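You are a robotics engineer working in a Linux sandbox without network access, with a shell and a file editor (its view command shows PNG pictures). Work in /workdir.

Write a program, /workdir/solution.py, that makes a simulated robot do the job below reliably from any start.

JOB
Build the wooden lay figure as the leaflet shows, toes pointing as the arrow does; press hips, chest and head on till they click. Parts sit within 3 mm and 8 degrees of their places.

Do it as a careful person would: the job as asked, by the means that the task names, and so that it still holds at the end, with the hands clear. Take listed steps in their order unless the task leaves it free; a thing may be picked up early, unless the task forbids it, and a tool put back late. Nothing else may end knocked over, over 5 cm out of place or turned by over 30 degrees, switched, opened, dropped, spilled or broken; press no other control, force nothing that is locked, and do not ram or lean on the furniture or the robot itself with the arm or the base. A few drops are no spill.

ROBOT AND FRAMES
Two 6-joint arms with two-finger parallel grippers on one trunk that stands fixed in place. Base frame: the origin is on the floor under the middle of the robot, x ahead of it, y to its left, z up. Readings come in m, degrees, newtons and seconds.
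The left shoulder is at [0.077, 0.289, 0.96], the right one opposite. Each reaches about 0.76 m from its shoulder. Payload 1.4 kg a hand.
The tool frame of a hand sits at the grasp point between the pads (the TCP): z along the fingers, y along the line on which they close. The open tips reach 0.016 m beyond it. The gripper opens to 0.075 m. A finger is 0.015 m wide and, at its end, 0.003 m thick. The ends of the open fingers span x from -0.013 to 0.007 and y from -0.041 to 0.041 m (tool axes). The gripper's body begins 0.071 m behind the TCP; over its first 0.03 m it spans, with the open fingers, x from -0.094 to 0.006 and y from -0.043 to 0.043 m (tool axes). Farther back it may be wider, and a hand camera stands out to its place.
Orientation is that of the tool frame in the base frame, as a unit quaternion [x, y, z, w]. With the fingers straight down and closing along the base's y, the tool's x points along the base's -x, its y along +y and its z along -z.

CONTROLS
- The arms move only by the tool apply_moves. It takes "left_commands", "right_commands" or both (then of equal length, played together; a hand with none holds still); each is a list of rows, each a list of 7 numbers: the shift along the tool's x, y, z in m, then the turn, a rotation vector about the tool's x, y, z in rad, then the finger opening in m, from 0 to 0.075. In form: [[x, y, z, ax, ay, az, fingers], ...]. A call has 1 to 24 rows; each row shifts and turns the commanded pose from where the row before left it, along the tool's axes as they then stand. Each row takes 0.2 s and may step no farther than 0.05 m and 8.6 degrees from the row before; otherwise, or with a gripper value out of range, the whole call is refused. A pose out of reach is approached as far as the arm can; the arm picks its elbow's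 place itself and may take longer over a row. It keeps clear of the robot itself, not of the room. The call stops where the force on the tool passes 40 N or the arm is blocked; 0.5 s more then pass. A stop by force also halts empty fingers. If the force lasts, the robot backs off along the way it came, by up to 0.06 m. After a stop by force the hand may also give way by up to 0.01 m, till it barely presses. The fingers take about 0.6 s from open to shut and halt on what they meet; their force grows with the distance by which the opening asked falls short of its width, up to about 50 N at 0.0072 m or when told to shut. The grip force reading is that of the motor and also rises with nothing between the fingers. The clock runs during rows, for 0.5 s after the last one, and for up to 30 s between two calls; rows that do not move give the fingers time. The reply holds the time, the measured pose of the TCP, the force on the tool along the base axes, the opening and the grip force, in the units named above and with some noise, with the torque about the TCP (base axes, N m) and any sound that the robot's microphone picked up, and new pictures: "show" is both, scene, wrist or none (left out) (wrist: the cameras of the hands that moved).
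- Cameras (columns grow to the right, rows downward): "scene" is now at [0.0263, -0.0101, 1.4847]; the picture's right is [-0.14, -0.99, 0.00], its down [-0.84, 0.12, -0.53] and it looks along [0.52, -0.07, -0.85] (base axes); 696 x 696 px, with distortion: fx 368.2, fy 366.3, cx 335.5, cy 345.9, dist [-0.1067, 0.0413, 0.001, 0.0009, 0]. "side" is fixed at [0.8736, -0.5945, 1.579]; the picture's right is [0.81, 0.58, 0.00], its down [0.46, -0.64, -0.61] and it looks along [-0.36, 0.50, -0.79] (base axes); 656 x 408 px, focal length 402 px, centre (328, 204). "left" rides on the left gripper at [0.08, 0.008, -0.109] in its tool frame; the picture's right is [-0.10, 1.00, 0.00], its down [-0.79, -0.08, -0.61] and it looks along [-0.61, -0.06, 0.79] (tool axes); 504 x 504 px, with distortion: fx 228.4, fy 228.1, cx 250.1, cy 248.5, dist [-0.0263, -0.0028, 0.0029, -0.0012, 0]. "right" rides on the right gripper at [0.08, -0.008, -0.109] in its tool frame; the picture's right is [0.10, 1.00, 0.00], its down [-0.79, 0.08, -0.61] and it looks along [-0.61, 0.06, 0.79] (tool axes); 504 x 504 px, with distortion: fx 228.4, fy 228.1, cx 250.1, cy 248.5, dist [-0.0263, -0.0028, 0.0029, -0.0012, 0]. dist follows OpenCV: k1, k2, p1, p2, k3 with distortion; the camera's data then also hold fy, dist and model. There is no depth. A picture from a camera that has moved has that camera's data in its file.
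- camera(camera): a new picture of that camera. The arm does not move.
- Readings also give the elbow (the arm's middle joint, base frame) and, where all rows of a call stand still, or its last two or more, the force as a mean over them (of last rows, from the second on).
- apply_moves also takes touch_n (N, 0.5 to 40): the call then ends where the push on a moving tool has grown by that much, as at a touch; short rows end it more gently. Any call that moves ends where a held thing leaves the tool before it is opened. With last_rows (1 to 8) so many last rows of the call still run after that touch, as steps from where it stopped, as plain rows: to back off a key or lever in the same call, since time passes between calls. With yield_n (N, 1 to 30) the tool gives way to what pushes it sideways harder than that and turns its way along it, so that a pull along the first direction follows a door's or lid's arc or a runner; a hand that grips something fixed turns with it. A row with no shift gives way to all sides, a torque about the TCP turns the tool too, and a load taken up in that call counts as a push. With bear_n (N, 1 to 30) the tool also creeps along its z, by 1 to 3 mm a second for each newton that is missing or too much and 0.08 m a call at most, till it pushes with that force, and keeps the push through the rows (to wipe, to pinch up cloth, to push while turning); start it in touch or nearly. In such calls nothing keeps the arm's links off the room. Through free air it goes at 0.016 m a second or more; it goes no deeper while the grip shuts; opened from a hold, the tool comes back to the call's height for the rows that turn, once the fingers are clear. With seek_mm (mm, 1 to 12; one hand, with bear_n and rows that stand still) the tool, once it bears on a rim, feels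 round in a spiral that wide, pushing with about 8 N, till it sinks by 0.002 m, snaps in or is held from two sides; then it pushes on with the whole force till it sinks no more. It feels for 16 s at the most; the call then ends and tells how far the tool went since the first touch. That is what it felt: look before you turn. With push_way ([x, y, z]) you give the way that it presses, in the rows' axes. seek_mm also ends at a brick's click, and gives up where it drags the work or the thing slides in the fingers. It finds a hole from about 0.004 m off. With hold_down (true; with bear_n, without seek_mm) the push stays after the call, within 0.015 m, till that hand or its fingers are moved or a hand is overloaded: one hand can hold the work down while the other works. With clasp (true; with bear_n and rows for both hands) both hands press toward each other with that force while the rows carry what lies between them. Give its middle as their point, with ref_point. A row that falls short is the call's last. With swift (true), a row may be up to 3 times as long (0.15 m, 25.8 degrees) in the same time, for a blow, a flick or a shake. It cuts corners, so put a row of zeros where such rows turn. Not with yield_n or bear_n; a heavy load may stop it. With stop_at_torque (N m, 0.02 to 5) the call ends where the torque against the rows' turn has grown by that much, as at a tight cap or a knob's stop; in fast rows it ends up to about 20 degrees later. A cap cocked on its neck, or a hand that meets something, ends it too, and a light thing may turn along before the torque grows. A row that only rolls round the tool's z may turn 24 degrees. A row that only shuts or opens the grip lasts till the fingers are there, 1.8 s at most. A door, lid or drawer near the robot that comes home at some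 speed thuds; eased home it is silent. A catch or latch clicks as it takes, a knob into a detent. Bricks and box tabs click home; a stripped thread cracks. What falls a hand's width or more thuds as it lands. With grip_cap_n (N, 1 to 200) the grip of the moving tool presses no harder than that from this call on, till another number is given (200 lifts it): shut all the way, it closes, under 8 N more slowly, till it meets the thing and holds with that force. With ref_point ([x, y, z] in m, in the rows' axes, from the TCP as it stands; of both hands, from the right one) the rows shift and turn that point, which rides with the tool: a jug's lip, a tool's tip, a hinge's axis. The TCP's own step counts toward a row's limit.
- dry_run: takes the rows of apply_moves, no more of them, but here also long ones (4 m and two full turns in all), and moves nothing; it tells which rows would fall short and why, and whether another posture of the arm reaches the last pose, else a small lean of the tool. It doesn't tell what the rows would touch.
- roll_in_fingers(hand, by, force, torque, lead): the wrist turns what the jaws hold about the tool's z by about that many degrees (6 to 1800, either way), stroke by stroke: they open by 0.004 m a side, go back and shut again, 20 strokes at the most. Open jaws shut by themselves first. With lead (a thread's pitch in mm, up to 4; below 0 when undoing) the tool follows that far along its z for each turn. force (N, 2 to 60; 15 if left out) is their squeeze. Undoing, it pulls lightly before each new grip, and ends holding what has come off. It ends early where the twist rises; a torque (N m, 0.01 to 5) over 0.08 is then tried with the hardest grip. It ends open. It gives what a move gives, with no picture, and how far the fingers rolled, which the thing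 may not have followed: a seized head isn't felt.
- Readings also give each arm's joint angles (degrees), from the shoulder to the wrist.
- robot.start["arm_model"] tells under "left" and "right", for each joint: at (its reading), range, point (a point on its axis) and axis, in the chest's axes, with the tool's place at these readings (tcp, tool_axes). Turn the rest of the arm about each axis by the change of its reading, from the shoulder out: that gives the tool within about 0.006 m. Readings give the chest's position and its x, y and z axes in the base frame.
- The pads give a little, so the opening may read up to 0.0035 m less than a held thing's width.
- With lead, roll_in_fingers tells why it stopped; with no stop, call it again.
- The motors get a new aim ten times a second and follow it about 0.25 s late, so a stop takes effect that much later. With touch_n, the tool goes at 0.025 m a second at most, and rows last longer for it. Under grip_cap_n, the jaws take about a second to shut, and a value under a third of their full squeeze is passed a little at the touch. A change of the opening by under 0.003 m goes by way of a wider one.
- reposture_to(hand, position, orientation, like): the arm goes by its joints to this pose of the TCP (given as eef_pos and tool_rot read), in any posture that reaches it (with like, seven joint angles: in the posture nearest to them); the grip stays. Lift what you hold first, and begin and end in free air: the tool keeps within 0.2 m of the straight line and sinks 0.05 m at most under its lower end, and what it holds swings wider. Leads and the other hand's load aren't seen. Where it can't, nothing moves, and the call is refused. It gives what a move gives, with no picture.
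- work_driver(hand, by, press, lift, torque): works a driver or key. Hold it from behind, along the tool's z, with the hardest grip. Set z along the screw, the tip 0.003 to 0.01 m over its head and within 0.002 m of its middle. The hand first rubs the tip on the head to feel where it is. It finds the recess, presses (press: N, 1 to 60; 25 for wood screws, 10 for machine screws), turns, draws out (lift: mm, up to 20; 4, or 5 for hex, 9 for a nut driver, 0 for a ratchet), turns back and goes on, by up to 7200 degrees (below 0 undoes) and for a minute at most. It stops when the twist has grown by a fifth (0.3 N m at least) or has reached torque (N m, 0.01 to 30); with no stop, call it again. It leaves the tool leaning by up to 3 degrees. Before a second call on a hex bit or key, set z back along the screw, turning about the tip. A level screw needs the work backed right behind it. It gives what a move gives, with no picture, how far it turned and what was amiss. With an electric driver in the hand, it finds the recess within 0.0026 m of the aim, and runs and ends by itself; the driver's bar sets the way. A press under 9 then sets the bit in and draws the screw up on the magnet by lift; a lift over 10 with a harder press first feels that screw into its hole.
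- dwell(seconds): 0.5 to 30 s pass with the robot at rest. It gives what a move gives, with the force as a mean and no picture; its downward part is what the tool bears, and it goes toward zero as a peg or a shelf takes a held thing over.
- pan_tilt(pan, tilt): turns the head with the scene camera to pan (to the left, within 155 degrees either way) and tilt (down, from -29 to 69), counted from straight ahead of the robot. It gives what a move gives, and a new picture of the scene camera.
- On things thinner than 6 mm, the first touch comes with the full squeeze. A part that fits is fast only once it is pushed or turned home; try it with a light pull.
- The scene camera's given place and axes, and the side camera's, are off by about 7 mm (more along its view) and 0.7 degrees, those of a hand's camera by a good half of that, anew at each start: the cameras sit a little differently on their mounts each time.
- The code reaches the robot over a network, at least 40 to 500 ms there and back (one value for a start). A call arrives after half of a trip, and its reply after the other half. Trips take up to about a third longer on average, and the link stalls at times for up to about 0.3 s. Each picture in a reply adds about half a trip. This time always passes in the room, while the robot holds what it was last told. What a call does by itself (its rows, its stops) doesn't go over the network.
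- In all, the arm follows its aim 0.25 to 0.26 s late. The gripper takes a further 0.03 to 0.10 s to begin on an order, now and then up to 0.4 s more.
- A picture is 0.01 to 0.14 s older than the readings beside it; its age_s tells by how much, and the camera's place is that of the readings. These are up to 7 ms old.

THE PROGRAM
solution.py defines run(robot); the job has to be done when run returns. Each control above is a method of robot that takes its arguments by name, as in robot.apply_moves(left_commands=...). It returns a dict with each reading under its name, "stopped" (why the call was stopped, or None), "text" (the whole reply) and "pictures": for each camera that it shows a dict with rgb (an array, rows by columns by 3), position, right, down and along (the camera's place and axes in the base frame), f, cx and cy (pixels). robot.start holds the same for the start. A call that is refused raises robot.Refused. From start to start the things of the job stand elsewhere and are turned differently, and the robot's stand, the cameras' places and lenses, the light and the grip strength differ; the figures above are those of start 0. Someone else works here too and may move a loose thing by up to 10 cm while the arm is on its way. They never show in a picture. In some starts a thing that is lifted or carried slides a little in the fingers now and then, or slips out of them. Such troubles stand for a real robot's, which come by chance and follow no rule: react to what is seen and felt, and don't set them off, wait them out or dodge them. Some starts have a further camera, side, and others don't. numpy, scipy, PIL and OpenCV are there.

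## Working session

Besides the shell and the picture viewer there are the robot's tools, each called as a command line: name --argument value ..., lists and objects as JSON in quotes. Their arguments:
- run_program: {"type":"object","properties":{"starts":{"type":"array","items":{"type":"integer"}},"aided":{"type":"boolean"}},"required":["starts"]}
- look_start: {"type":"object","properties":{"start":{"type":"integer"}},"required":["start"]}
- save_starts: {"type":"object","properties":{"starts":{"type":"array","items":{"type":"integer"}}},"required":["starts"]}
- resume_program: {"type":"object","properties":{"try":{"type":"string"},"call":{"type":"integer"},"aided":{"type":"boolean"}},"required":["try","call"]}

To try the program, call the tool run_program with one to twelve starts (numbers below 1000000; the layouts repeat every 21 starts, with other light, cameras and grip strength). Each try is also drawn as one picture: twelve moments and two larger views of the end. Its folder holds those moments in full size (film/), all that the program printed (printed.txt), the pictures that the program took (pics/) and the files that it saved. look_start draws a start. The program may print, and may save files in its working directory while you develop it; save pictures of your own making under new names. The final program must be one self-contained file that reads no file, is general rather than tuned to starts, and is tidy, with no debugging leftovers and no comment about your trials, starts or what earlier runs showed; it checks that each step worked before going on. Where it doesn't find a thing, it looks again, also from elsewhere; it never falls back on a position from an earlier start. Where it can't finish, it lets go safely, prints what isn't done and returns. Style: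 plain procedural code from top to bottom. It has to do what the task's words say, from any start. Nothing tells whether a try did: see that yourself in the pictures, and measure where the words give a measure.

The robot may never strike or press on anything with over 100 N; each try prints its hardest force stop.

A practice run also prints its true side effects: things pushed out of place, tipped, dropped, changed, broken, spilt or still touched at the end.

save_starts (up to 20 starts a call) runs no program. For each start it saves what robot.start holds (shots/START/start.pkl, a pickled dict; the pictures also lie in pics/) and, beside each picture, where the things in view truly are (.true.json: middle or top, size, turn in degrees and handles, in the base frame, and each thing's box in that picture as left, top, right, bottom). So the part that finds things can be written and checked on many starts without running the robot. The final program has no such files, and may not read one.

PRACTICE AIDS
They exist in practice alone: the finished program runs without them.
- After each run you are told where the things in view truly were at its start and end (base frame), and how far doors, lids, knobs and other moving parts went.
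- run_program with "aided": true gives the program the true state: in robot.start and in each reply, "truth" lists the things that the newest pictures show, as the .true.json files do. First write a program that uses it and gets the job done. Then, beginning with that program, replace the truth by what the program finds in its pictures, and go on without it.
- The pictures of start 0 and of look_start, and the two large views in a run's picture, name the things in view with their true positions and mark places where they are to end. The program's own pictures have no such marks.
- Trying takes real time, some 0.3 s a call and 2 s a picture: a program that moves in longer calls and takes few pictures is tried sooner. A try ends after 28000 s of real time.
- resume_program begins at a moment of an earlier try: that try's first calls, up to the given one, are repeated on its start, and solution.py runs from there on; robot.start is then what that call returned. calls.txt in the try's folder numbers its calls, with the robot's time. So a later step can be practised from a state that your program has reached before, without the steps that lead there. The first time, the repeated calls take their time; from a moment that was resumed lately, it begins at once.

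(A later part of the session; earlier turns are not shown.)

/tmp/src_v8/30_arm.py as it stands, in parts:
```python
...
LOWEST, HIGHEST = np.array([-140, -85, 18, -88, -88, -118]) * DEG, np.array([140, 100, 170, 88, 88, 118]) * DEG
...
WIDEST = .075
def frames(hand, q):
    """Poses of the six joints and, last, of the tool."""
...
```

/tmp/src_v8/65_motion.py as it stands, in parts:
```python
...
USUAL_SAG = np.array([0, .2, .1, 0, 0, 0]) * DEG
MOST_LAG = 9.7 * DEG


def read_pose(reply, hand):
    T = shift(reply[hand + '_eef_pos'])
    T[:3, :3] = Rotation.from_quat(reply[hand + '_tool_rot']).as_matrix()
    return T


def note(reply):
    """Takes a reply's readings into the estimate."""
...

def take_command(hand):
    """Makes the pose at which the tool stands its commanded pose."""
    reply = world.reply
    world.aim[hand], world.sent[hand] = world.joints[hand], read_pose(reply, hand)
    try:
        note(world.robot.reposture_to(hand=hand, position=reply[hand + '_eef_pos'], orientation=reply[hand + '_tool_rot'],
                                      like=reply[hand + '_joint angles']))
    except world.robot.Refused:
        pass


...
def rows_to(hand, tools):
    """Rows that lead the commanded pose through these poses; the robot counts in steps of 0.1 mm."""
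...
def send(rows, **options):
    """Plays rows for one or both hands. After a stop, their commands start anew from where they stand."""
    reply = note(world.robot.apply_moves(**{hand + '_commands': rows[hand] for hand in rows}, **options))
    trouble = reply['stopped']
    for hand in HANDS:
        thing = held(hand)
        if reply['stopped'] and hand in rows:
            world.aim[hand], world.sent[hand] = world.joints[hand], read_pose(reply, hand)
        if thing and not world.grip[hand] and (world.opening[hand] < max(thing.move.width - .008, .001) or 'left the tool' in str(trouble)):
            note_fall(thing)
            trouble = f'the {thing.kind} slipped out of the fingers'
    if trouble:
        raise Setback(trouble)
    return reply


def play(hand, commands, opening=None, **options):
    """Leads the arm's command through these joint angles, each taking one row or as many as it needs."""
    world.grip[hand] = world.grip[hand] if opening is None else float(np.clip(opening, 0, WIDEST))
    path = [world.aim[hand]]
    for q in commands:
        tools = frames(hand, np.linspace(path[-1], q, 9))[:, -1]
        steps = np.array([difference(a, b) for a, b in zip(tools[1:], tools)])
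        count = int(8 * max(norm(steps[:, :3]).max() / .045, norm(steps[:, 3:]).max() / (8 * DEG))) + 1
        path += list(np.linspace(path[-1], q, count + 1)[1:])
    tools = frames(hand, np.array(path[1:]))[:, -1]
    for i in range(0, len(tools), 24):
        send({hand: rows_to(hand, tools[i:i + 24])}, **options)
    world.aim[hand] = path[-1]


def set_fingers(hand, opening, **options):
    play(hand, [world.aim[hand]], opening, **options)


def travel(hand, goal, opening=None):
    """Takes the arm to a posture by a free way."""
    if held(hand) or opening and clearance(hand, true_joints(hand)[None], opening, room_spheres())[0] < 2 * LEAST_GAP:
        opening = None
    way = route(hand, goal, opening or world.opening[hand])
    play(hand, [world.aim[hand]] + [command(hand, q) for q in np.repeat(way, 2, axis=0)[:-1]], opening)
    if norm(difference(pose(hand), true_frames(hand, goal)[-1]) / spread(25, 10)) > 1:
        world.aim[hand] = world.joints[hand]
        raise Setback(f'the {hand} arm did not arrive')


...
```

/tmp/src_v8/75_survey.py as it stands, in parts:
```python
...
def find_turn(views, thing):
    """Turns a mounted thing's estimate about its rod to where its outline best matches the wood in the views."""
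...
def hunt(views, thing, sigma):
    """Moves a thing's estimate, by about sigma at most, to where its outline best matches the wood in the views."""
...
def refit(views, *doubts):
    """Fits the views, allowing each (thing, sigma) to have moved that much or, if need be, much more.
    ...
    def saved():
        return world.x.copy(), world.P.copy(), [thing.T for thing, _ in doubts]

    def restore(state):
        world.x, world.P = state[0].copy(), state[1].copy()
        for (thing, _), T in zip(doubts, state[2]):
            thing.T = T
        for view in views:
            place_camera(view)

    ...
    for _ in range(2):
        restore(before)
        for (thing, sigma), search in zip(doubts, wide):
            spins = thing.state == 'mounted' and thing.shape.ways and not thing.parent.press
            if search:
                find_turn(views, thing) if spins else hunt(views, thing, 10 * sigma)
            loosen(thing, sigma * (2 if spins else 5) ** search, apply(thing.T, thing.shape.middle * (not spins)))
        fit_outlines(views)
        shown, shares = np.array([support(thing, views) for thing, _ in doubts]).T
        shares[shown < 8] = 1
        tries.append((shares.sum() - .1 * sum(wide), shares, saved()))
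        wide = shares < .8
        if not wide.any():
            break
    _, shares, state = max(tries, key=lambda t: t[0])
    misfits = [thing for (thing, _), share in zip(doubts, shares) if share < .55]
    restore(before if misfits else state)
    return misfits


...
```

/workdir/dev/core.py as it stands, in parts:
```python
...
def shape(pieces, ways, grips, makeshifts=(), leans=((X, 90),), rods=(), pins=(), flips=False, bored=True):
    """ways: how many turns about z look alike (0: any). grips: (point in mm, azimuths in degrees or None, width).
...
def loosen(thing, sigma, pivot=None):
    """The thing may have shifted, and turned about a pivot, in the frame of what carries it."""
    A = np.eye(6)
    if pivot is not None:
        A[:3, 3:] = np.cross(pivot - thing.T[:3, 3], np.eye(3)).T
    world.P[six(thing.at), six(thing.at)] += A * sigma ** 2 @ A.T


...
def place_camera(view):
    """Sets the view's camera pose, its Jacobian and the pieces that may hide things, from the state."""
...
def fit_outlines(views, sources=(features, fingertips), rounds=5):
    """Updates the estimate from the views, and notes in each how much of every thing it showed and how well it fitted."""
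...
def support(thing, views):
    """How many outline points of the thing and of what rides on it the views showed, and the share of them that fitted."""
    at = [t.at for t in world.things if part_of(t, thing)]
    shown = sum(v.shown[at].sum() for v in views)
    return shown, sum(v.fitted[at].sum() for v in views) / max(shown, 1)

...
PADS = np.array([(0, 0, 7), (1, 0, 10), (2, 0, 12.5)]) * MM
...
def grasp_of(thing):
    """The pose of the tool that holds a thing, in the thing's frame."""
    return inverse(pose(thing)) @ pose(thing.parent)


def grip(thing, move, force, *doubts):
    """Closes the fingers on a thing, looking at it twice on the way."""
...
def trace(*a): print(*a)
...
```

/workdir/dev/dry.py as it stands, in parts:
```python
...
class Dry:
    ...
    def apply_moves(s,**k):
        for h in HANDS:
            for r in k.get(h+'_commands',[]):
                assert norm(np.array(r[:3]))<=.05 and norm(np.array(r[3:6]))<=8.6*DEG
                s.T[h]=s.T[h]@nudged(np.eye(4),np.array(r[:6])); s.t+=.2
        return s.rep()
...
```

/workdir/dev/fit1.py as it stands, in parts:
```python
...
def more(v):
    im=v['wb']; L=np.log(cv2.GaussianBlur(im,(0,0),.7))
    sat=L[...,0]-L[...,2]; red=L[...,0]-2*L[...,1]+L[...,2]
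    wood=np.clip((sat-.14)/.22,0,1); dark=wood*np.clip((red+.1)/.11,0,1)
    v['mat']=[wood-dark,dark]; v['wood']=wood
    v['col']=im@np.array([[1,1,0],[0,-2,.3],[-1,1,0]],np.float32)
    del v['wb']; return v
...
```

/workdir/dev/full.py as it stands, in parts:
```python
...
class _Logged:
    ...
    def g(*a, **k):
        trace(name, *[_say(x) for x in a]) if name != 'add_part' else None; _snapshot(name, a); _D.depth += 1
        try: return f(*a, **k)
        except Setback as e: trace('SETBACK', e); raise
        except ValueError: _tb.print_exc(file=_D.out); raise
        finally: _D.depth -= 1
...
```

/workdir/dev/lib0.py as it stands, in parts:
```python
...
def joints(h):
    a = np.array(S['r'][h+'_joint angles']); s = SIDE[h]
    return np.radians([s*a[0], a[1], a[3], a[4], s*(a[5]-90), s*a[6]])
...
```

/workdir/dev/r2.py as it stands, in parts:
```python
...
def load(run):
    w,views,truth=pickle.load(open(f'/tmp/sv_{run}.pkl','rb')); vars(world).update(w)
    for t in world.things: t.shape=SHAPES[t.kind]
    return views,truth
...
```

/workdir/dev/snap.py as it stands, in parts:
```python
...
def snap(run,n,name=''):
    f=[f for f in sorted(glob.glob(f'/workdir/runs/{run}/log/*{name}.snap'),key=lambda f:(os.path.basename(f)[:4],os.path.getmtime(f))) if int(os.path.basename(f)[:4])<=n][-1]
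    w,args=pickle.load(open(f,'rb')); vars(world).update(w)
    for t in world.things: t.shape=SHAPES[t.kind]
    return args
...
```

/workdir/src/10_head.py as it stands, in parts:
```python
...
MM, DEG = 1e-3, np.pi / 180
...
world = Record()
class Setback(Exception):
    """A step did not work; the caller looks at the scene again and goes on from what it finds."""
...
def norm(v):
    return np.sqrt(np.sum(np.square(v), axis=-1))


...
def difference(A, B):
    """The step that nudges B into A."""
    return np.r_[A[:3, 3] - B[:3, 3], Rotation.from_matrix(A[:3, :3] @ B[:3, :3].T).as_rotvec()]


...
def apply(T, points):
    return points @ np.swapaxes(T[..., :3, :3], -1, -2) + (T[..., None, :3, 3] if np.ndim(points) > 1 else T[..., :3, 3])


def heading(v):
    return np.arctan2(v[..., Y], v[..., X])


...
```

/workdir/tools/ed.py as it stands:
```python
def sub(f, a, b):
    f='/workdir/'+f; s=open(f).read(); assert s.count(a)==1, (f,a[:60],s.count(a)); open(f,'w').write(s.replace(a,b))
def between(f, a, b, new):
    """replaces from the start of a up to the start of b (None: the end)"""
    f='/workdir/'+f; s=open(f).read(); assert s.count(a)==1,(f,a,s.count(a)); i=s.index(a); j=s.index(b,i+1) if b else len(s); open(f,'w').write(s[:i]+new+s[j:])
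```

```bash
cd /workdir; cat > /tmp/oor.py <<'E'
import pickle,glob,re,collections,numpy as np
np.set_printoptions(precision=1,suppress=True,linewidth=200)
c=collections.Counter()
for run in sorted(glob.glob('runs/032_start*')+glob.glob('runs/028_start*')):
    if not run[-1].isdigit(): continue
    n=0
    for f in sorted(glob.glob(run+'/log/*.pkl')):
        name,kw,e=pickle.load(open(f,'rb'))
        if name=='start': continue
        for t in e.get('text','').split('\n'):
            if re.match(r'(time|left_|right_|chest|head pan)',t): continue
            k=re.sub(r'[-\d.]+','#',t)[:200]
            c[k]+=1
            if 'reach' in t or 'short' in t:
                h='left' if 'left_commands' in kw else 'right'
                if n<5: print(run[5:],f[-8:-4],h,np.array(e[h+'_joint angles']),t[:150])
                n+=1
for k,v in c.most_common(30): print(v,k)
print(list(e))
E
python /tmp/oor.py
```

```text
028_start16 0225 left [ 41.6  22.5   0.  126.3  38.3  62.3 -48.3] left hand out of reach, approached as far as the arm can: row 20 (row 20: the arm would meet the robot's body; short by 0.01 m and 3.0 degrees)
028_start16 0267 left [ 40.7  21.4   0.  126.9  38.5  62.4 -48.3] left hand out of reach, approached as far as the arm can: row 20 (row 20: the arm would meet the robot's body; short by 0.013 m and 3.0 degrees)
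028_start16 0318 left [ 40.9  22.    0.  127.   38.1  62.2 -48.6] left hand out of reach, approached as far as the arm can: row 20 (row 20: the arm would meet the robot's body; short by 0.012 m and 3.0 degrees)
028_start16 0376 left [ 41.2  22.2   0.  126.5  38.6  62.2 -48.8] left hand out of reach, approached as far as the arm can: row 20 (row 20: the arm would meet the robot's body; short by 0.01 m and 3.0 degrees)
028_start17 0674 right [ 11.9  37.3   0.   39.2  88.   32.3 -71.7] right hand out of reach, approached as far as the arm can: row 7 (row 7: joint 4 at its end (1 is at the shoulder); short by 0.005 m and 0.0 degrees)
032_start36 0927 left [ 61.5  38.8   0.  104.4 -86.7 146.1 -63.9] left hand out of reach, approached as far as the arm can: row 9 (row 9: joint 4 at its end (1 is at the shoulder); short by 0.006 m and 4.0 degrees)
032_start36 0929 left [ 61.3  39.2   0.  104.1 -86.7 146.4 -64.5] left hand out of reach, approached as far as the arm can: row 4 (row 4: joint 4 at its end (1 is at the shoulder); short by 0.004 m and 1.0 degrees)
032_start36 0933 left [ 31.4  35.1   0.   57.4  83.5  43.8 -55.8] left hand out of reach, approached as far as the arm can: row 5 (row 5: joint 4 at its end (1 is at the shoulder); short by 0.009 m and 3.0 degrees)
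032_start36 0934 left [ 30.9  35.2   0.   57.4  84.2  43.  -56.2] left hand out of reach, approached as far as the arm can: row 1 (row 1: joint 4 at its end (1 is at the shoulder); short by 0.032 m and 3.0 degrees)
032_start39 0313 left [ 51.8  14.    0.  123.1  -9.5 129.2  30.7] left hand out of reach, approached as far as the arm can: row 7 (row 7: the arm would meet the other arm; short by 0.004 m and 0.0 degrees)
032_start40 0855 right [ 13.3  31.2   0.   43.9  88.3  40.8 -76.1] right hand out of reach, approached as far as the arm can: row 14 (row 14: joint 4 at its end (1 is at the shoulder); short by 0.004 m and 0.0 degrees
032_start40 0866 right [ 13.   31.2   0.   47.8  87.3  38.8 -76.6] right hand out of reach, approached as far as the arm can: row 9 (row 9: joint 4 at its end (1 is at the shoulder); short by 0.004 m and 0.0 degrees)
032_start40 0877 right [  9.   34.    0.   53.5  87.4  35.1 -81.7] right hand out of reach, approached as far as the arm can: row 13 (row 13: joint 4 at its end (1 is at the shoulder); short by 0.005 m and 0.0 degrees
11071 right joints allow a turn about the tool's z of: [#, #]
10228 left joints allow a turn about the tool's z of: [#, #]
283 stops so far: #, the hardest at # N
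81 heard: snap
28 heard: pop
23 heard: thud
4 left hand out of reach, approached as far as the arm can: row # (row #: the arm would meet the robot's body; short by # m and # degrees)
4 right hand out of reach, approached as far as the arm can: row # (row #: joint # at its end (# is at the shoulder); short by # m and # degrees)
4 left hand out of reach, approached as far as the arm can: row # (row #: joint # at its end (# is at the shoulder); short by # m and # degrees)
1 heard: snap, pop
1 heard: thud, thud, thud
1 heard: thud, thud
1 heard: thud, thud, thud, thud
1 stopped in row # (left hand): the held thing left the tool; the commanded pose is now the measured one
1 stopped in row # (left hand): the force on the tool passed its limit at # N (the readings are from after the stop); the commanded pose is now the measured one
1 left hand out of reach, approached as far as the arm can: row # (row #: the arm would meet the other arm; short by # m and # degrees)
['stopped', 'text', 'time', 'left_eef_pos', 'left_tool_rot', 'left_contact_force', 'left_ft_torque', 'left_opening', 'left_finger_force', 'left_joint angles', 'left_elbow', 'right_eef_pos', 'right_tool_rot', 'right_contact_force', 'right_ft_torque', 'right_opening', 'right_finger_force', 'right_joint angles', 'right_elbow', "right joints allow a turn about the tool's z of", 'chest position', 'chest axes', 'head pan, tilt', 'pictures']
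```

```bash
cd /workdir; cat /tmp/hy.py; ls runs/032_start31 runs/032_start31/log | head -30; ls shots | head -50; cat tools/show.py tools/ed.py
```

```text
import sys,re,json; sys.path.insert(0,'/workdir/dev')
from snap import *
for f in sorted(sum([glob.glob(f'/workdir/runs/{p}*/log/trace.txt') for p in sys.argv[1:]],[])):
    run=f.split('/')[-3]; L=open(f).read().split('\n'); k=int(run.split('start')[1])%21
    truth=[t for t in pickle.load(open(f'/workdir/shots/{k}/start.pkl','rb')).get('truth',[])] or [t for g in glob.glob(f'/workdir/shots/{k}/pics/*.true.json') for t in (lambda j:j if isinstance(j,list) else j['things'])(json.load(open(g)))]
    truth=[t for t in truth if 'hand' in t['name']]
    for i,l in enumerate(L):
        if re.search(r'\]\s+pick hand',l):
            n=int(l[1:5]); thing,move=snap(run,n,'pick'); p=pose(thing); y0=heading(p[:2,0])/DEG
            t=min(truth,key=lambda t:norm(np.array(t['centre'][:2])-p[:2,3])); ok=norm(np.array(t['centre'][:2])-p[:2,3])<.025
            nxt=[m for m in L[i+1:i+14] if re.search(r'\]\s+(thread|put_down) hand',m)]
            if not nxt: continue
            m=int(nxt[0][1:5]); a=snap(run,m,'thread' if 'thread' in nxt[0] else 'put_down'); th=a[0]; y1=heading(pose(th)[:2,0])/DEG; g=grasp_of(th)
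            ops=[]
            for c in range(n,m+1):
                name,kw,e=call(run,c)
                if kw.get('grip_cap_n'): at(run,c); T=pose(move.hand); yt=heading(T[:2,1])/DEG-90; op=e[move.hand+'_opening']
            res=[re.sub(r'.*\[(.*)\]',r'\1',x).split()[-1] for x in L[i:i+75] if 'seated hand' in x][:2] if 'thread' in nxt[0] else 'rest'
            w=lambda a:round((a+90)%180-90,1)
            print(run,n,move.hand[0],'tilt',round(np.degrees(np.arccos(-move.hold[2,2]))),f'op {op*1e3:.1f}',*(('survey',w(y0-t['yaw']),'tool-true',w(yt-t['yaw'])) if ok else ('tool-rest',w(yt-y0))),'inhand',w(heading(g[:2,1])/DEG-90),res)
runs/032_start31:
calls.txt
film
film.png
log
pics
printed.txt
solution.py

runs/032_start31/log:
0000.pkl
0001.pkl
0002.pkl
0002_recover.snap
0002_survey.snap
0003.pkl
0004.pkl
0005.pkl
0006.pkl
0007.pkl
0008.pkl
0009.pkl
0010.pkl
0011.pkl
0012.pkl
0013.pkl
0014.pkl
0015.pkl
0016.pkl
0017.pkl
0
1
10
11
12
13
14
15
16
17
18
19
2
3
4
5
6
7
8
9
# python tools/show.py COLS SCALE crop(x0,y0,x1,y1|-) run:call[,call..] ...
import sys,glob,cv2; sys.path.insert(0,'/workdir/tools'); from mont import mont
cols,scale,box=int(sys.argv[1]),float(sys.argv[2]),sys.argv[3]; ims=[]
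for a in sys.argv[4:]:
    run,calls=a.split(':')
    for c in calls.split(','):
        lo,hi=(map(int,c.split('-')) if '-' in c else (int(c),int(c)))
        for n in range(lo,hi+1):
            for f in sorted(glob.glob((f'/workdir/runs/{run}' if run!='rp' else '/tmp/rp')+f'/log/{n:04d}_*.jpg')):
                im=cv2.imread(f)
                if box!='-': x0,y0,x1,y1=map(int,box.split(',')); im=im[y0:y1,x0:x1].copy()
                cv2.putText(im,run[-7:]+' '+f.split('/')[-1][:-4],(3,14),0,.45,(0,255,255),1); ims.append(im)
mont(ims,cols,'/workdir/view/a.png',scale)
def sub(f, a, b):
    f='/workdir/'+f; s=open(f).read(); assert s.count(a)==1, (f,a[:60],s.count(a)); open(f,'w').write(s.replace(a,b))
def between(f, a, b, new):
    """replaces from the start of a up to the start of b (None: the end)"""
    f='/workdir/'+f; s=open(f).read(); assert s.count(a)==1,(f,a,s.count(a)); i=s.index(a); j=s.index(b,i+1) if b else len(s); open(f,'w').write(s[:i]+new+s[j:])
```

```bash
cd /workdir; cat > /tmp/e1.py <<'E'
import sys; sys.path.insert(0,'/workdir/tools')
from ed import *
sub('src/75_survey.py','''        shown, shares = np.array([support(thing, views) for thing, _ in doubts]).T
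        shares[shown < 8] = 1
        tries.append((shares.sum() - .1 * sum(wide), shares, saved()))
        wide = shares < .8
        if not wide.any():
            break
    _, shares, state = max(tries, key=lambda t: t[0])
    misfits = [thing for (thing, _), share in zip(doubts, shares) if share < .55]
    restore(before if misfits else state)
    return misfits
''','''        shown, shares = np.array([support(thing, views) for thing, _ in doubts]).T
        shares[shown < 8] = 1
        tries.append((shown @ shares - np.minimum(.3 * shown, 7.5) @ wide, shares, saved()))
        wide = shares < .8
        if not wide.any():
            break
    misfits = [thing for i, (thing, _) in enumerate(doubts) if all(shares[i] < .55 for _, shares, _ in tries)]
    restore(before if misfits else max(tries, key=lambda t: t[0])[2])
    return misfits
''')
sub('src/65_motion.py','''    reply = note(world.robot.apply_moves(**{hand + '_commands': rows[hand] for hand in rows}, **options))
    trouble = reply['stopped']
''','''    try:
        reply = note(world.robot.apply_moves(**{hand + '_commands': rows[hand] for hand in rows}, **options))
    except world.robot.Refused as refusal:
        for hand in rows:
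            take_command(hand)
        raise Setback(refusal)
    trouble = reply['stopped']
''')
between('src/65_motion.py','def play(','def set_fingers','''def play(hand, commands, opening=None, **options):
    """Leads the arm's command through these joint angles, as far as it can go; each takes as many rows as it needs."""
    world.grip[hand] = world.grip[hand] if opening is None else float(np.clip(opening, 0, WIDEST))
    path = [world.aim[hand]]
    for q in np.clip(commands, LOWEST + .3 * DEG - STRETCH, HIGHEST - .3 * DEG):
        tools = frames(hand, np.linspace(path[-1], q, 9))[:, -1]
        steps = np.array([difference(a, b) for a, b in zip(tools[1:], tools)])
        count = int(8 * max(norm(steps[:, :3]).max() / .045, norm(steps[:, 3:]).max() / (8 * DEG))) + 1
        path += list(np.linspace(path[-1], q, count + 1)[1:])
    for i in range(1, len(path), 24):
        some = np.array(path[i:i + 24])
        world.aim[hand] = some[-1]
        if 'out of reach' in send({hand: rows_to(hand, frames(hand, some)[:, -1])}, **options)['text']:
            return take_command(hand)


''')
sub('src/65_motion.py','MOST_LAG = 9.7 * DEG\n','MOST_LAG, STRETCH = 9.7 * DEG, np.array([0, 0, 4, 0, 0, 0]) * DEG\n')
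sub('src/65_motion.py','''        world.aim[hand] = world.joints[hand]
        raise Setback(f'the {hand} arm did not arrive')''','''        take_command(hand)
        raise Setback(f'the {hand} arm did not arrive')''')
sub('src/65_motion.py','''    world.aim[hand], world.sent[hand] = world.joints[hand], read_pose(reply, hand)
    try:''','''    world.aim[hand], world.sent[hand], world.sag[hand] = world.joints[hand], read_pose(reply, hand), USUAL_SAG
    try:''')
E
python /tmp/e1.py; python tools/build.py; cat /tmp/jumps.py; grep -n "def test\|bend" /workdir/src/30_arm.py; python - <<'E'
import numpy as np
print(np.degrees(np.arctan2(.06,.2449)))
E
```

```text
import sys,re,glob,pickle,numpy as np
from scipy.spatial.transform import Rotation as R
for f in sorted(sum([glob.glob(f'/workdir/runs/{p}*/log/trace.txt') for p in sys.argv[1:]],[])):
    run=f.split('/')[-3]; L=open(f).read().split('\n'); inside=False
    for i,l in enumerate(L):
        b=re.sub(r'^\[[^\]]*\]\s*','',l)
        if b.startswith('thread'): inside=True; kind=b.split('@')[0][7:]
        if b.startswith(('seat ','SETBACK')): inside=False
        if inside and b.startswith('fit l+r'):
            n=int(l[1:5]); name,kw,e=pickle.load(open(f'/workdir/runs/{run}/log/{n+1:04d}.pkl','rb'))
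            for h in 'left','right':
                rows=kw.get(h+'_commands')
                if rows and rows[0][6]==0:
                    r=np.degrees(np.array(rows)[:,3:6].sum(0))
                    if np.linalg.norm(r)>5:
                        nxt=[re.sub(r'^\[[^\]]*\]\s*','',m) for m in L[i+1:i+25]]; nxt=[re.sub(r'\s+',' ',m)[:34] for m in nxt if m.startswith(('mouth','seat ','SETB'))][:2]
                        print(run,n,kind,h[0],np.round(r),b[8:].split(' stand')[0],nxt)
35:    upper, fore, bend = LINKS[2][Z, 3], norm(LINKS[3][:3, 3]), np.arctan2(-LINKS[3][X, 3], LINKS[3][Z, 3])
41:    return np.stack([swing, lift, elbow + bend, pitch - lift - elbow - bend, -np.arcsin(np.clip(M[..., 1, 2], -1, 1)),
13.766190331499553
```

```bash
cd /workdir; sed -i 's/np.array(\[0, 0, 4, 0, 0, 0\]) \* DEG/np.array([0, 0, 3, 0, 0, 0]) * DEG/' src/65_motion.py; python tools/build.py; python /tmp/jumps.py 032 028 | head -50
```

```text
028_start10 182 foot l [ 1. 14.  1.] foot 61/0.90 ['mouth [-0.33 -0.29 -8.9 ]', 'seat foot@[0.422, 0.015, 0.893] le']
028_start13 439 thigh l [ 1. -8.  1.] thigh 61/0.93 ['mouth [ -0.11 -0.25 -11.5 ]', 'seat thigh@[0.415, -0.047, 0.891] ']
028_start13 514 waist r [ -2. -11.  -1.] waist 49/0.84 ['mouth [-0.52 -0.28 -2.4 ]', 'mouth [ 0.1 -0.18 -7.31]']
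028_start14 286 thigh l [ -1. -10.  -5.] thigh 54/0.98 ['mouth [ 0.63 -1.29 -0.84]', 'mouth [-0.31 -0.31 -7.15]']
028_start14 401 waist r [-9.  2.  6.] waist 43/0.74 ['mouth [-0.21 -1.79 -0.43]', 'mouth [ 1.48 -2.69 -5.34]']
028_start17 668 hand r [-3.  8.  2.] hand 37/0.81 ['mouth [-0.62 -1.22 0.76]', 'SETBACK the right arm cannot reach']
028_start8 78 foot l [ 3. -6. -2.] foot 50/0.84 ['mouth [-0.31 1.31 -1.14]', 'mouth [1.79 1.1 7.22]']
028_start8 107 foot l [ 0. 17.  2.] foot 53/0.92 ['mouth [ 0.3 1.38 -3.52]', 'SETBACK the left arm cannot reach']
032_start29 892 hand r [-4. 12. -6.] hand 27/0.89 ['mouth [-1.18 1.02 -5.86]', 'mouth [-0.58 0.88 -8.12]']
032_start31 488 waist r [-4. 15. -3.] waist 43/0.91 ['mouth [-0.43 1.88 -0.45]', 'mouth [-0.78 2.18 -7.63]']
032_start31 499 waist r [  3. -14.   4.] waist 39/1.00 ['mouth [-0.78 2.18 -7.63]', 'seat waist@[0.417, 0.002, 0.938] l']
032_start31 507 waist r [-6. 16. -5.] waist 40/0.80 ['mouth [-0.78 2.18 -7.63]', 'seat waist@[0.417, 0.002, 0.938] l']
032_start31 886 hand l [  3. -14.  -2.] hand 32/0.84 ['mouth [-0.25 0.61 -5.55]', 'seat hand@[0.416, 0.075, 1.057] le']
032_start32 222 foot r [-1.  5. -1.] foot 65/0.85 ['mouth [ 0.58 1.04 -4.29]', 'seat foot@[0.42, -0.024, 0.898] le']
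032_start32 814 hand l [-0. 15. -2.] hand 23/0.78 ['mouth [-0.54 1.02 1.22]', 'mouth [ 0.93 -0.32 -5.31]']
032_start32 823 hand l [-9.  2.  8.] hand 21/0.67 ['mouth [ 0.93 -0.32 -5.31]', 'seat hand@[0.39, 0.069, 1.056] lea']
032_start33 136 foot l [ 10. -25.   7.] foot 43/0.81 ['mouth [ 0.03 -1.02 2.66]', 'mouth [-0.38 0.84 -2.43]']
032_start33 160 foot l [-2. -7. -2.] foot 39/0.95 ['mouth [-1.17 -1.23 -1.61]', 'mouth [-0.9 0.28 -1.48]']
032_start34 114 foot l [ 1.  9. -0.] foot 56/0.80 ['mouth [-0.51 1.13 -6.17]', 'seat foot@[0.417, -0.013, 0.896] l']
032_start34 707 hand l [ 0. -7. -2.] hand 34/0.82 ['mouth [-0.51 0.05 -6.98]', 'seat hand@[0.416, 0.079, 1.056] le']
032_start35 468 waist r [ 6. 13. -3.] waist 41/0.85 ['mouth [ 1.18 -0.8 4.25]', 'mouth [ 0.72 -0.04 4.63]']
032_start36 378 thigh l [ 4. -6.  6.] thigh 59/0.90 ['mouth [-0.35 0.18 -7.72]', 'seat thigh@[0.466, 0.013, 0.894] l']
032_start36 891 hand l [-2. -5. -3.] hand 29/0.83 ['mouth [ 0.48 0. -5.12]', 'seat hand@[0.464, 0.071, 1.057] le']
032_start39 244 foot l [ -0. -16.  -2.] foot 44/0.84 ['mouth [-0.89 0.2 -2.01]', 'mouth [ 0.12 0.77 -2.9 ]']
032_start39 265 foot l [ -1. -12.   0.] foot 38/0.89 ['mouth [-0.4 0.06 -0.78]', 'mouth [ 0.22 -1.2 -3.2 ]']
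032_start39 288 foot l [  1. -12.   1.] foot 28/0.93 ['mouth [-0.6 -0.48 -1.5 ]', 'mouth [ 0.96 -0.26 -7.77]']
032_start40 552 waist r [-4. -3. 13.] waist 42/0.98 ['mouth [-0.19 0.14 -7.61]', 'seat waist@[0.454, -0.007, 0.938] ']
032_start40 849 hand r [-2. 15. -6.] hand 28/0.86 ['mouth [0.6 2.53 2.54]']
032_start40 868 hand r [-5. -1.  7.] hand 26/0.88 []
```

```bash
mkdir -p /tmp/rp/log; cd /tmp/rp; export OMP_NUM_THREADS=1; (timeout 560 python /workdir/dev/rethread.py 032_start29:892 032_start31:488 032_start31:886 032_start32:814 032_start34:707 032_start36:891 032_start40:552 > /tmp/a1.txt 2>&1 &) ; timeout 560 python /workdir/dev/rethread.py 032_start40:849 032_start33:136 032_start39:244 032_start34:114 032_start36:378 028_start13:514 028_start14:401 028_start10:182; sleep 5; cat /tmp/a1.txt
```

```text
032_start40 hand 845:21/28 y-0 > 22/26 y-17 =y-0 | 849:22/29 y1 > 24/28 y-15 =y-15 | 854:18/21 y-15 | 857:24/26 y-14 | 861:24/26 y-14 | 868:22/27 y-14 > 23/26 y-14 =y-14 | 872:24/26 y-14 | 879:23/26 y-13 | 883:22/24 y-13 | 891:19/24 y-13 > 19/25 y-12 =y-13 | 895:24/29 y-12 | 902:21/25 y-12 | 906:27/31 y-11 | 913:20/25 y-11 | 917:23/28 y-10 | 924:22/25 y-10 | 928:25/29 y-9 | 935:21/25 y-9 | 939:25/28 y-8
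032_start33 foot 124:47/51 y-0 | 127:47/51 y-0 | 133:4/46 y0 > 39/44 y22 =y22 | 136:29/41 y24 > 35/43 y27 =y24 | 139:37/42 y26 | 145:38/40 y27 | 148:38/41 y27 | 151:37/43 y27 | 157:30/42 y30 > 36/39 y33 =y30 | 160:33/38 y32 | 163:33/39 y33 | 169:35/38 y34 | 173:27/31 y35 > 27/31 y35 =y35 | 176:27/30 y35 > 27/30 y35 =y35 | 180:27/31 y35 > 27/31 y35 =y35 | 183:26/32 y35 > 26/32 y35 =y35 | 186:26/30 y35 > 27/31 y35 =y35 | 192:26/30 y36 > 26/30 y36 =y36 | 195:27/31 y36 > 27/31 y36 =y36 | 198:26/30 y36 > 26/30 y36 =y36 | 202:24/30 y37 > 24/30 y37 =y37 | 205:25/30 y38 > 25/30 y38 =y38 | 208:20/29 y38 > 18/27 y38 =y38 | 214:19/29 y38 > 19/29 y38 =y38 | 217:21/29 y38 > 22/28 y39 =y38 | 220:21/29 y38 > 22/31 y38 =y38 | 224:19/29 y38 > 20/30 y38 =y38
032_start39 foot 234:53/54 y-0 | 237:53/55 y-0 | 241:10/54 y1 > 36/43 y16 =y16 | 244:37/44 y16 | 247:39/43 y16 | 251:38/45 y16 | 254:39/42 y16 | 257:39/45 y16 | 262:13/44 y16 > 33/38 y29 =y29 | 265:34/38 y29 | 268:30/39 y29 > 34/40 y29 =y29 | 273:33/38 y29 | 277:32/33 y30 > 32/33 y30 =y30 | 280:33/33 y30 > 33/33 y30 =y30 | 285:21/31 y33 > 24/27 y42 =y33 | 288:27/30 y35 > 27/30 y35 =y35 | 291:20/30 y36 > 23/32 y40 =y36 | 298:21/30 y37 > 21/30 y37 =y37 | 301:22/31 y37 > 22/30 y39 =y37 | 304:22/31 y37 > 22/31 y40 =y37 | 309:20/29 y38 > 19/27 y41 =y38
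032_start34 foot 106:42/52 y-0 | 109:48/54 y-1 | 114:27/54 y-4 > 45/56 y-11 =y-11
032_start36 thigh 378:35/58 y-2 > 53/59 y5 =y5 | 381:55/64 y6 | 386:52/61 y6
028_start13 waist 514:41/49 y10 | 517:46/50 y12 | 521:37/49 y13 > 37/48 y14 =y13 | 523:40/48 y13 | 526:40/48 y12 | 531:44/48 y12
028_start14 waist 390:44/48 y-1 | 393:42/48 y-2 | 399:27/45 y-2 > 36/42 y-4 =y-4 | 401:32/43 y-5 > 32/43 y-6 =y-5 | 404:29/44 y-5 > 30/47 y-8 =y-5 | 408:31/44 y-5 > 32/45 y-6 =y-5 | 410:32/46 y-4 > 27/45 y-7 =y-4 | 413:30/45 y-4 > 28/44 y-5 =y-4 | 417:34/46 y-4 > 36/46 y-5 =y-4 | 419:31/44 y-4 > 32/45 y-5 =y-4 | 422:34/44 y-4 > 28/48 y-8 =y-4 | 427:35/45 y-3 > 32/45 y-5 =y-3 | 430:36/46 y-3 > 38/45 y-2 =y-3 | 433:38/45 y-3 | 438:39/45 y-3
028_start10 foot 141:54/60 y-1 | 144:50/59 y-2 | 151:54/60 y-1 | 153:52/60 y-1 | 156:52/60 y-1 | 160:56/60 y-1 | 162:54/60 y-1 | 165:53/60 y-1 | 169:50/59 y-2 | 171:52/60 y-2 | 174:51/59 y-2 | 179:21/60 y-4 > 55/62 y-17 =y-17 | 182:55/61 y-16 | 185:56/64 y-15 | 189:57/63 y-15
032_start29 hand 892:20/27 y-1 > 24/27 y-12 =y-1 | 896:24/29 y-1 | 901:20/26 y-0 > 18/21 y-11 =y-0 | 904:23/30 y-1 > 25/30 y-3 =y-1 | 908:23/30 y-1 > 25/27 y-8 =y-1 | 916:14/20 y-0 > 18/20 y-11 =y-11
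032_start31 waist 445:33/40 y1 | 448:31/38 y2 | 454:27/38 y2 > 29/39 y-12 =y2 | 457:34/39 y3 | 460:30/39 y3 > 32/40 y-6 =y3 | 464:27/37 y3 > 26/39 y-11 =y3 | 467:32/39 y3 | 470:31/39 y3 > 31/41 y-9 =y3 | 474:27/37 y2 > 26/39 y-11 =y2 | 477:31/38 y3 | 480:31/39 y3 > 32/41 y-6 =y3 | 484:27/37 y3 > 27/39 y-3 =y3 | 488:30/40 y3 > 39/43 y-12 =y-12 | 491:31/41 y-13 > 31/40 y-11 =y-13 | 496:29/41 y-12 > 27/40 y-18 =y-12 | 499:29/39 y-14 > 39/39 y2 =y-14 | 502:34/43 y-13 > 37/42 y-14 =y-13 | 507:32/41 y-13 > 33/41 y-12 =y-13
032_start31 hand 872:23/30 y-0 > 27/32 y9 =y-0 | 876:22/31 y1 > 24/31 y2 =y1 | 883:19/30 y3 > 23/31 y17 =y3 | 886:24/32 y3 > 27/32 y10 =y3 | 890:22/32 y3 > 23/31 y2 =y3 | 896:23/32 y4 > 22/32 y9 =y4
032_start32 hand 810:21/29 y0 > 23/31 y-1 =y0 | 814:18/29 y2 > 18/23 y-15 =y2 | 820:16/20 y4 | 823:21/28 y7 > 22/29 y9 =y9 | 827:22/26 y11 | 831:24/28 y10
032_start34 hand 696:25/31 y2 | 700:23/33 y2 > 23/33 y3 =y2 | 704:17/29 y3 > 23/31 y11 =y3 | 707:26/33 y3 > 29/34 y6 =y3 | 711:22/32 y3 > 26/31 y-10 =y3 | 719:24/35 y3 > 24/35 y5 =y3
032_start36 hand 880:21/27 y-0 > 22/30 y2 =y-0 | 884:21/28 y0 > 25/30 y5 =y0 | 891:18/26 y0 > 24/29 y6 =y0
032_start40 waist 552:34/43 y-1 > 41/42 y2 =y-1 | 555:39/43 y-1 | 560:39/43 y-1
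```

```bash
cd /workdir; cat > /tmp/e2.py <<'E'
import sys; sys.path.insert(0,'/workdir/tools')
from ed import *
between('src/75_survey.py','def refit(','def confirm','''def refit(views, *doubts):
    """Fits the views, allowing each (thing, sigma) to have moved that much or, if that fits clearly better, much more.
    Returns the things that cannot be fitted; the estimate then stays as it was."""
    x, P, poses = world.x, world.P, [thing.T for thing, _ in doubts]

    def restore():
        world.x, world.P = x.copy(), P.copy()
        for (thing, _), T in zip(doubts, poses):
            thing.T = T
        for view in views:
            place_camera(view)

    def attempt(wide):
        restore()
        for (thing, sigma), search in zip(doubts, wide):
            spins = thing.state == 'mounted' and thing.shape.ways and not thing.parent.press
            if search:
                find_turn(views, thing) if spins else hunt(views, thing, 10 * sigma)
            loosen(thing, sigma * (2 if spins else 5) ** search, apply(thing.T, thing.shape.middle * (not spins)))
        fit_outlines(views)
        shown, shares = np.array([support(thing, views) for thing, _ in doubts]).T
        return shown, np.where(shown < 8, 1, shares)

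    shown, shares = attempt([False] * len(doubts))
    wide = shares < .8
    if wide.any():
        now_shown, now_shares = attempt(wide)
        gained = wide & (now_shown * now_shares > shown * shares + np.minimum(.3 * shown, 7.5))
        if (gained != wide).any():
            attempt(gained)
        shares = np.maximum(shares, now_shares)
    misfits = [thing for (thing, _), share in zip(doubts, shares) if share < .55]
    if misfits:
        restore()
    return misfits


''')
E
python /tmp/e2.py; python tools/build.py; cat dev/feet.py; cd /tmp/rp; python /workdir/dev/feet.py foot 032 028 026
```

```text
import sys,glob,re,numpy as np
kind=sys.argv[1]
for f in sorted(sum([glob.glob(f'/workdir/runs/{p}*/log/trace.txt') for p in sys.argv[2:]],[])):
    L=open(f).read().split('\n'); pick=''; mend=False
    for i,l in enumerate(L):
        b=re.sub(r'^\[[^\]]*\]\s*','',l)
        if b.startswith(f'pick {kind}'): pick=' '.join(b.split()[-5:]); mend=False
        if b.startswith(f'mend {kind}'): mend=True
        if b.startswith(f'seat {kind}'):
            low='';res=[]
            for m in L[i+1:i+30]:
                c=re.sub(r'^\[[^\]]*\]\s*','',m)
                if c.startswith('lower'): low=re.sub(r'\s+',' ',c[6:])
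                if c.startswith(f'seated {kind}'): res.append(re.sub(r'\s+',' ',c[len(kind)+7:]))
                if c.startswith(('pick','mend','press','recover')): break
            print(f.split('/')[3][1:].replace('_start','_'),l[1:5],'MEND' if mend else pick,'|',low,'|',*res)
26_0  194 right cost 5.0 tilt 49 | [100. 0.8 -0.27 105.85] [-0.6, -0.4, 0.1] |  [-0.13 2.64]
26_0  295 right cost 4.4 tilt 55 | [ 2. 0.27 -0.94 5.95] [0.1, 0.2, 0.6] |  [0.17 0.8 ]
26_1   97 left cost 6.6 tilt 49 | [ 81.22 0.35 1.06 108.65] [-4.8, 2.1, 7.1] |  [-1.44 31.84]
26_1  119 MEND |  |  [-0.01 -0.19]
26_1  145 left cost 7.3 tilt 38 | [80. 0.39 0.8 83.57] [-0.6, -0.2, 1.5] |  [-0.19 -2.34]
26_2  109 left cost 5.9 tilt 55 | [ 2. -0.98 0.13 5.43] [-0.9, 0.6, 0.6] |  [0.41 0.25]
26_2  220 left cost 20.1 tilt 90 | [100. -0.19 -0.25 102.14] [-1.2, 0.5, 1.0] |  [0.09 1.88]
26_3   88 left cost 4.2 tilt 49 | [25. -1.3 -0.69 26.97] [0.1, -0.5, 1.1] |  [ 0.57 -0.13]
26_3  149 right cost 3.6 tilt 49 | [25. 0.93 -0.54 29.57] [0.5, 0.8, 0.9] |  [ 0.19 -8.18]  [ 0.11 -9.71]
26_3  172 MEND |  |  [ 0.3 -1.55]
26_4  223 left cost 4.0 tilt 49 | [25. -1.29 -0.07 27.7 ] [-0.2, -0.6, 0.6] |  [ 0.21 -0.86]
26_4  280 left cost 5.1 tilt 49 | [25. -0.84 -0.9 29.82] [-0.5, -0.2, 2.4] |  [ 0.17 -1.78]
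26_5   78 left cost 2.9 tilt 49 | [28.09 0.75 1.52 43.63] [-3.8, 1.6, 6.6] |  [-0.61 5.2 ]  [-0.31 5.48]
26_5  103 MEND |  |  [-0.08 -0.81]
26_5  128 right cost 2.8 tilt 49 | [107.76 -0.64 2.99 123.15] [-2.1, -1.7, 5.2] |  [-0.17 3.41]
26_6   87 right cost 3.3 tilt 55 | [ 2. 0.75 -0.65 4.22] [-0.2, 0.6, 0.5] |  [-0.01 1.59]
26_6  190 left cost 3.6 tilt 55 | [ 2. -0.99 -0.23 4.7 ] [0.5, 0.9, -1.0] |  [0.09 1.3 ]
26_7  105 right cost 4.8 tilt 49 | [15. 1.8 0.2 16.58] [-0.5, -0.7, 2.4] |  [0.04 1.77]
26_7  193 left cost 8.4 tilt 49 | [80. -0.85 0.66 83.8 ] [0.1, 0.2, 1.3] |  [-0.22 1.16]
26_9   92 left cost 3.1 tilt 49 | [108.93 0.52 2.89 126.93] [-2.7, -0.2, 5.7] |  [-0.39 -4.68]  [ 0.16 -6.25]
26_9  114 MEND |  |  [-0.1 -0.98]
26_9  180 right cost 3.2 tilt 55 | [28.4 -1.75 0.79 58.01] [-4.6, -2.0, 12.0] |  [ 3.84 16.71]
28_10   98 right cost 4.2 tilt 52 | [ 2. -0.39 16.34 31.46] [-5.5, -6.1, 8.9] |  [ 0.12 -21.81]  [ -0.73 -22.97]
28_10  123 MEND | [ 0. 1.55 -0.15 1.01] [0.9, 1.0, 0.4] |  [ 0.23 -2.05]
28_10  189 left cost 8.2 tilt 30 | [100. 0.3 0.34 105.33] [0.7, -0.4, 0.2] |  [-0.36 0.81]
28_11  109 right cost 3.3 tilt 52 | [ 2. -0.49 -1.03 3.29] [0.3, -0.8, 0.3] |  [-0.02 1.86]
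28_11  162 right cost 4.1 tilt 52 | [ 2. -0.7 0.84 5. ] [0.1, -0.5, 1.0] |  [-0.07 -4.06]  [-0.08 -3.61]
28_12   96 left cost 6.4 tilt 49 | [25. -0.45 -0.65 27.97] [-0.4, 0.5, 0.6] |  [ 0.31 -3.39]
28_12  146 left cost 3.8 tilt 52 | [ 2. 2.41 -19.43 35.22] [-4.1, 4.3, 7.4] |
28_12  199 MEND | [ 0. 1. -0.49 2.03] [-1.4, -0.5, 0.6] |  [-2.17 1.68]
28_13   65 left cost 4.2 tilt 52 | [ 2. 0.35 3.67 23.98] [-6.3, 3.8, 8.7] |  [-0.23 -2.99]
28_13  148 right cost 4.6 tilt 49 | [25. -0.23 0.68 26.8 ] [0.3, 0.2, -0.6] |  [0.21 0.51]
28_14   97 right cost 7.8 tilt 22 | [100. 0.93 -0. 102.63] [0.1, 0.6, 0.5] |  [-0.37 -0.7 ]
28_14  124 left cost 8.1 tilt 22 | [100. -0.25 -0.91 101.73] [-1.0, -1.4, 0.9] |  [-0.26 0.05]
28_16  105 right cost 4.3 tilt 49 | [25. -1.72 -0.64 28.65] [-0.4, 0.9, 0.3] |  [ 0.18 -12.58]  [ 0.16 -13.18]
28_16  132 MEND |  |  [0.43 6. ]  [-1.86 8.04]
28_17  105 right cost 7.3 tilt 49 | [80. 0.61 -1.09 82.33] [0.0, -0.2, 0.9] |  [-0.19 0.23]
28_17  162 left cost 3.9 tilt 52 | [25. -1.03 -1.09 27.72] [0.4, 0.1, 0.2] |  [ 0.37 -2.51]
28_18   99 right cost 4.3 tilt 49 | [80. 1.01 -0.4 83.85] [-0.1, 0.8, 1.3] |  [-0.36 1.5 ]
28_18  206 right cost 5.3 tilt 49 | [25. 1.19 0.6 28.36] [-0.3, -0.6, 0.1] |  [ 0.11 -3.19]
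28_19   88 left cost 8.2 tilt 30 | [109.37 -1.24 1.91 126.87] [-4.1, 1.4, 2.3] |  [-0.04 2.59]
28_19  133 left cost 3.9 tilt 52 | [ 2. 0.54 -0.07 4.33] [-0.9, 2.3, 0.9] |  [-0.19 0.42]
28_8  165 left cost 5.9 tilt 45 | [80. 0.54 0.48 81.41] [0.4, -0.4, 1.1] |  [-0.32 0.5 ]
28_8  219 right cost 4.7 tilt 52 | [ 2. -1.75 0.15 8.74] [0.1, 0.8, 0.7] |  [-0.31 0.72]
32_21  190 left cost 3.0 tilt 15 | [129.5 -0.46 -0.86 132.73] [0.4, -0.1, 0.6] |  [ 0. -2.36]
32_21  262 right cost 3.0 tilt 22 | [123. 0.24 0.4 126.15] [0.2, 0.2, 0.4] |  [-0.22 1.33]
32_23  108 left cost 3.1 tilt 15 | [129.16 -0.17 -0.19 133.66] [-0.3, -0.7, 1.2] |  [-0.07 -0.5 ]
32_29  271 left cost 3.1 tilt 22 | [123. 0.36 0.39 123.27] [-0.1, 0.9, 1.9] |  [0.18 1.47]
32_29  318 right cost 3.3 tilt 30 | [123. -0.13 0.53 126.04] [2.0, 0.6, 0.9] |  [-0.33 -2.01]
32_31  101 right cost 2.9 tilt 49 | [123. -0.73 -0.04 124.69] [-1.5, -0.7, 0.6] |  [-0.24 -0.01]
32_31  139 left cost 3.1 tilt 30 | [123. 0.28 0.39 125.09] [0.0, -0.7, 0.3] |  [ 0.03 -2.84]
32_32  162 left cost 2.9 tilt 15 | [123. 0.36 0.46 126.73] [-0.4, -0.5, 0.7] |  [-0.19 -0.46]
32_32  222 right cost 2.9 tilt 15 | [123. 0.29 0.87 127.25] [1.2, 1.4, 1.3] |  [-0.16 -0.31]
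32_33  105 left cost 3.1 tilt 22 | [128.61 0.07 -0.38 132.36] [-1.1, 1.4, -0.3] |  [0.32 1.76]
32_33  275 left cost 4.6 tilt 49 | [123. 0.75 -1.02 124.57] [1.3, -2.5, 0.2] |  [-0.41 1.21]
32_34   86 left cost 2.8 tilt 15 | [123. 0.66 0.51 126.21] [0.2, 0.0, 1.5] |  [-0.24 -2.75]
32_34  114 left cost 6.1 tilt 15 | [129.91 0.38 1.18 133.96] [-1.9, 1.9, -1.0] |  [ 0.11 -1.27]
32_35  114 left cost 2.9 tilt 15 | [123. 0.27 -0.07 123.51] [0.5, -0.3, -0.6] |  [0.02 1.83]
32_35  142 left cost 3.0 tilt 22 | [123. -0.48 -0.37 126.78] [0.4, -0.3, 0.0] |  [0.22 0.56]
32_36  194 left cost 3.9 tilt 30 | [123. -0.22 0.57 127.52] [0.1, -0.2, 0.2] |  [-0.28 0.84]
32_36  241 left cost 3.0 tilt 49 | [123. -0.03 0.52 125.36] [0.0, 0.1, 0.7] |  [-0.28 0. ]
32_37  184 right cost 4.4 tilt 38 | [123. -0.46 0.46 124.79] [-0.3, -0.2, 1.1] |  [-0.18 -0.8 ]
32_37  281 right cost 2.9 tilt 30 | [123. -0.38 -0.19 126.01] [1.1, -0.1, 0.8] |  [-0.47 -9.55]  [ 0.11 -10.93]
32_37  303 MEND |  |  [-0.04 -1.19]
32_39  132 right cost 2.9 tilt 22 | [128.45 0.86 0.42 132.17] [-0.8, -1.0, 0.8] |  [0.08 3.12]
32_39  309 left cost 3.3 tilt 15 | [123. 0.43 -0.55 123.64] [0.8, 0.9, 0.2] |  [-0.03 0.89]
32_40  137 left cost 2.9 tilt 49 | [123. -0.26 -0.41 123.88] [0.3, 0.1, 0.9] |  [-0.01 -0.63]
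32_40  180 left cost 3.1 tilt 22 | [123. -0.23 0.35 124.89] [-0.2, 0.3, 0.5] |  [0.05 0.97]
```

```bash
cd /tmp/rp; cat > /tmp/ent.py <<'E'
import sys,re; sys.path.insert(0,'/workdir/dev')
from snap import *
import collections
st=collections.defaultdict(list)
for f in sorted(sum([glob.glob(f'/workdir/runs/{p}*/log/trace.txt') for p in sys.argv[1:]],[])):
    run=f.split('/')[-3]; L=open(f).read().split('\n')
    for i,l in enumerate(L):
        m=re.search(r'\]\s+thread ([a-z ]+)@',l)
        if not m: continue
        n=int(l[1:5]); tries=0; end='?'; ms=[]
        for x in L[i+1:]:
            b=re.sub(r'^\[[^\]]*\]\s*','',x)
            if b.startswith('mouth'): tries+=1; ms.append(re.sub(r'\s+',' ',b[6:]))
            if b.startswith('seat '): end='ok'; break
            if b.startswith('SETBACK'): end=b[8:40]; break
        st[m[1]].append(tries if end=='ok' else -tries-.5)
        if m[1]=='foot':
            th,step=snap(run,n,'thread'); g=grasp_of(th); p=apply(g,PADS[0])*1e3
            print(run,n,th.parent[0],'pad',p.round(0),'tilt',round(np.degrees(np.arccos(-g[2,2]))),'az',round(heading(g[:2,2])/DEG),tries,end,ms[0] if ms else '')
for k,v in st.items(): print(k,' '.join(str(a) for a in v))
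E
python /tmp/ent.py 032
```

```text
032_start21 179 l pad [ 0.  1. 10.] tilt 17 az -88 1 ok [-0.68 -0.36 -7. ]
032_start21 242 r pad [-0.  1. 10.] tilt 23 az -93 2 ok [-0.71 -0.67 -1.68]
032_start23 97 l pad [ 0.  2. 10.] tilt 17 az -88 1 ok [-0.69 -0.25 -7.69]
032_start29 259 l pad [ 0. -6. 11.] tilt 26 az 90 1 ok [ 0.35 0.06 -8.5 ]
032_start29 307 r pad [-0.  2. 11.] tilt 33 az 88 1 ok [ 0.28 0.79 -7.29]
032_start31 77 r pad [ 0. -6. 11.] tilt 50 az 90 2 ok [-0.19 2.75 -0.58]
032_start31 118 l pad [ 0. -6. 10.] tilt 33 az 90 2 ok [ 1.15 0.84 -2.3 ]
032_start32 150 l pad [-0. -5.  9.] tilt 20 az 89 1 ok [ 0.19 -0.31 -8.51]
032_start32 198 r pad [ 0. -5. 11.] tilt 20 az 85 2 ok [ 0.4 0.52 -3.11]
032_start33 82 l pad [-0.  2. 10.] tilt 24 az -90 2 ok [-0.33 -1.22 -0.37]
032_start33 121 l pad [-0. -7. 10.] tilt 18 az -87 9 the foot did not find its rod [-0.21 0.59 0.25]
032_start33 255 l pad [ 0. -5. 12.] tilt 51 az -90 2 ok [-0.24 -0.93 2.14]
032_start34 75 l pad [ 0. -5. 11.] tilt 20 az 93 1 ok [ 0.31 0.11 -8.87]
032_start34 103 l pad [ -0. -13.  10.] tilt 20 az 92 1 ok [-0.51 1.13 -6.17]
032_start35 103 l pad [-0.  1. 10.] tilt 18 az -89 1 ok [-0.15 -0.36 -7.36]
032_start35 130 l pad [ 0. -0. 12.] tilt 24 az -90 1 ok [-0.26 -0. -7.01]
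032_start36 181 l pad [ 0. -7. 12.] tilt 34 az 89 1 ok [ 0.42 -0.27 -7.37]
032_start36 230 l pad [ 0.  2. 11.] tilt 50 az 91 1 ok [-0.21 0.25 -8.13]
032_start37 161 r pad [-0.  1. 12.] tilt 40 az 88 2 ok [-0.06 0.7 -3.02]
032_start37 258 r pad [ 0. -4. 11.] tilt 33 az 90 2 ok [-0.05 0.61 -3.27]
032_start39 119 r pad [ 0.  1. 10.] tilt 24 az -93 1 ok [-0.09 -0.2 -9.09]
032_start39 231 l pad [ 0. -7. 10.] tilt 17 az -93 7 ok [-0.59 -0.49 -2.17]
032_start40 126 l pad [-0. -5. 12.] tilt 51 az 90 1 ok [-0.58 0.45 -8.53]
032_start40 170 l pad [ 0. -4. 11.] tilt 27 az 91 1 ok [-0.34 -0.09 -8.38]
foot 1 2 1 1 1 2 2 1 2 2 -9.5 2 1 1 1 1 1 1 2 2 1 7 1 1
shin 1 1 1 1 6 1 1 1 1 1 2 1 1 3 1 1 1 1 4 1 1 2
knee 1 5 1 1 1 1 1 2 1 1 1 1 3 1 1 1 1 1 1 5 1 1
thigh 1 1 1 1 1 1 2 2 1 1 1 2 2 1 1 5 1 1 2 1 2 1
hips 1 1 1 1 1 1 1 1 2 1 1
waist 2 1 6 2 2 1 7 1 1 1 1
chest 1 2 1 1 1 2 2 2 2 5
head 1 1 1 1 1 1 1 1 1
upper arm 1 1 1 1 1 1 1 1 1 1 2 1 1 1 1 1 2 1
forearm 1 2 1 1 1 1 1 1 1 1 1 1 1 1 1 1 1 1
hand 1 1 2 1 5 2 1 2 2 2 1 2 1 1 1 1 -1.5
```

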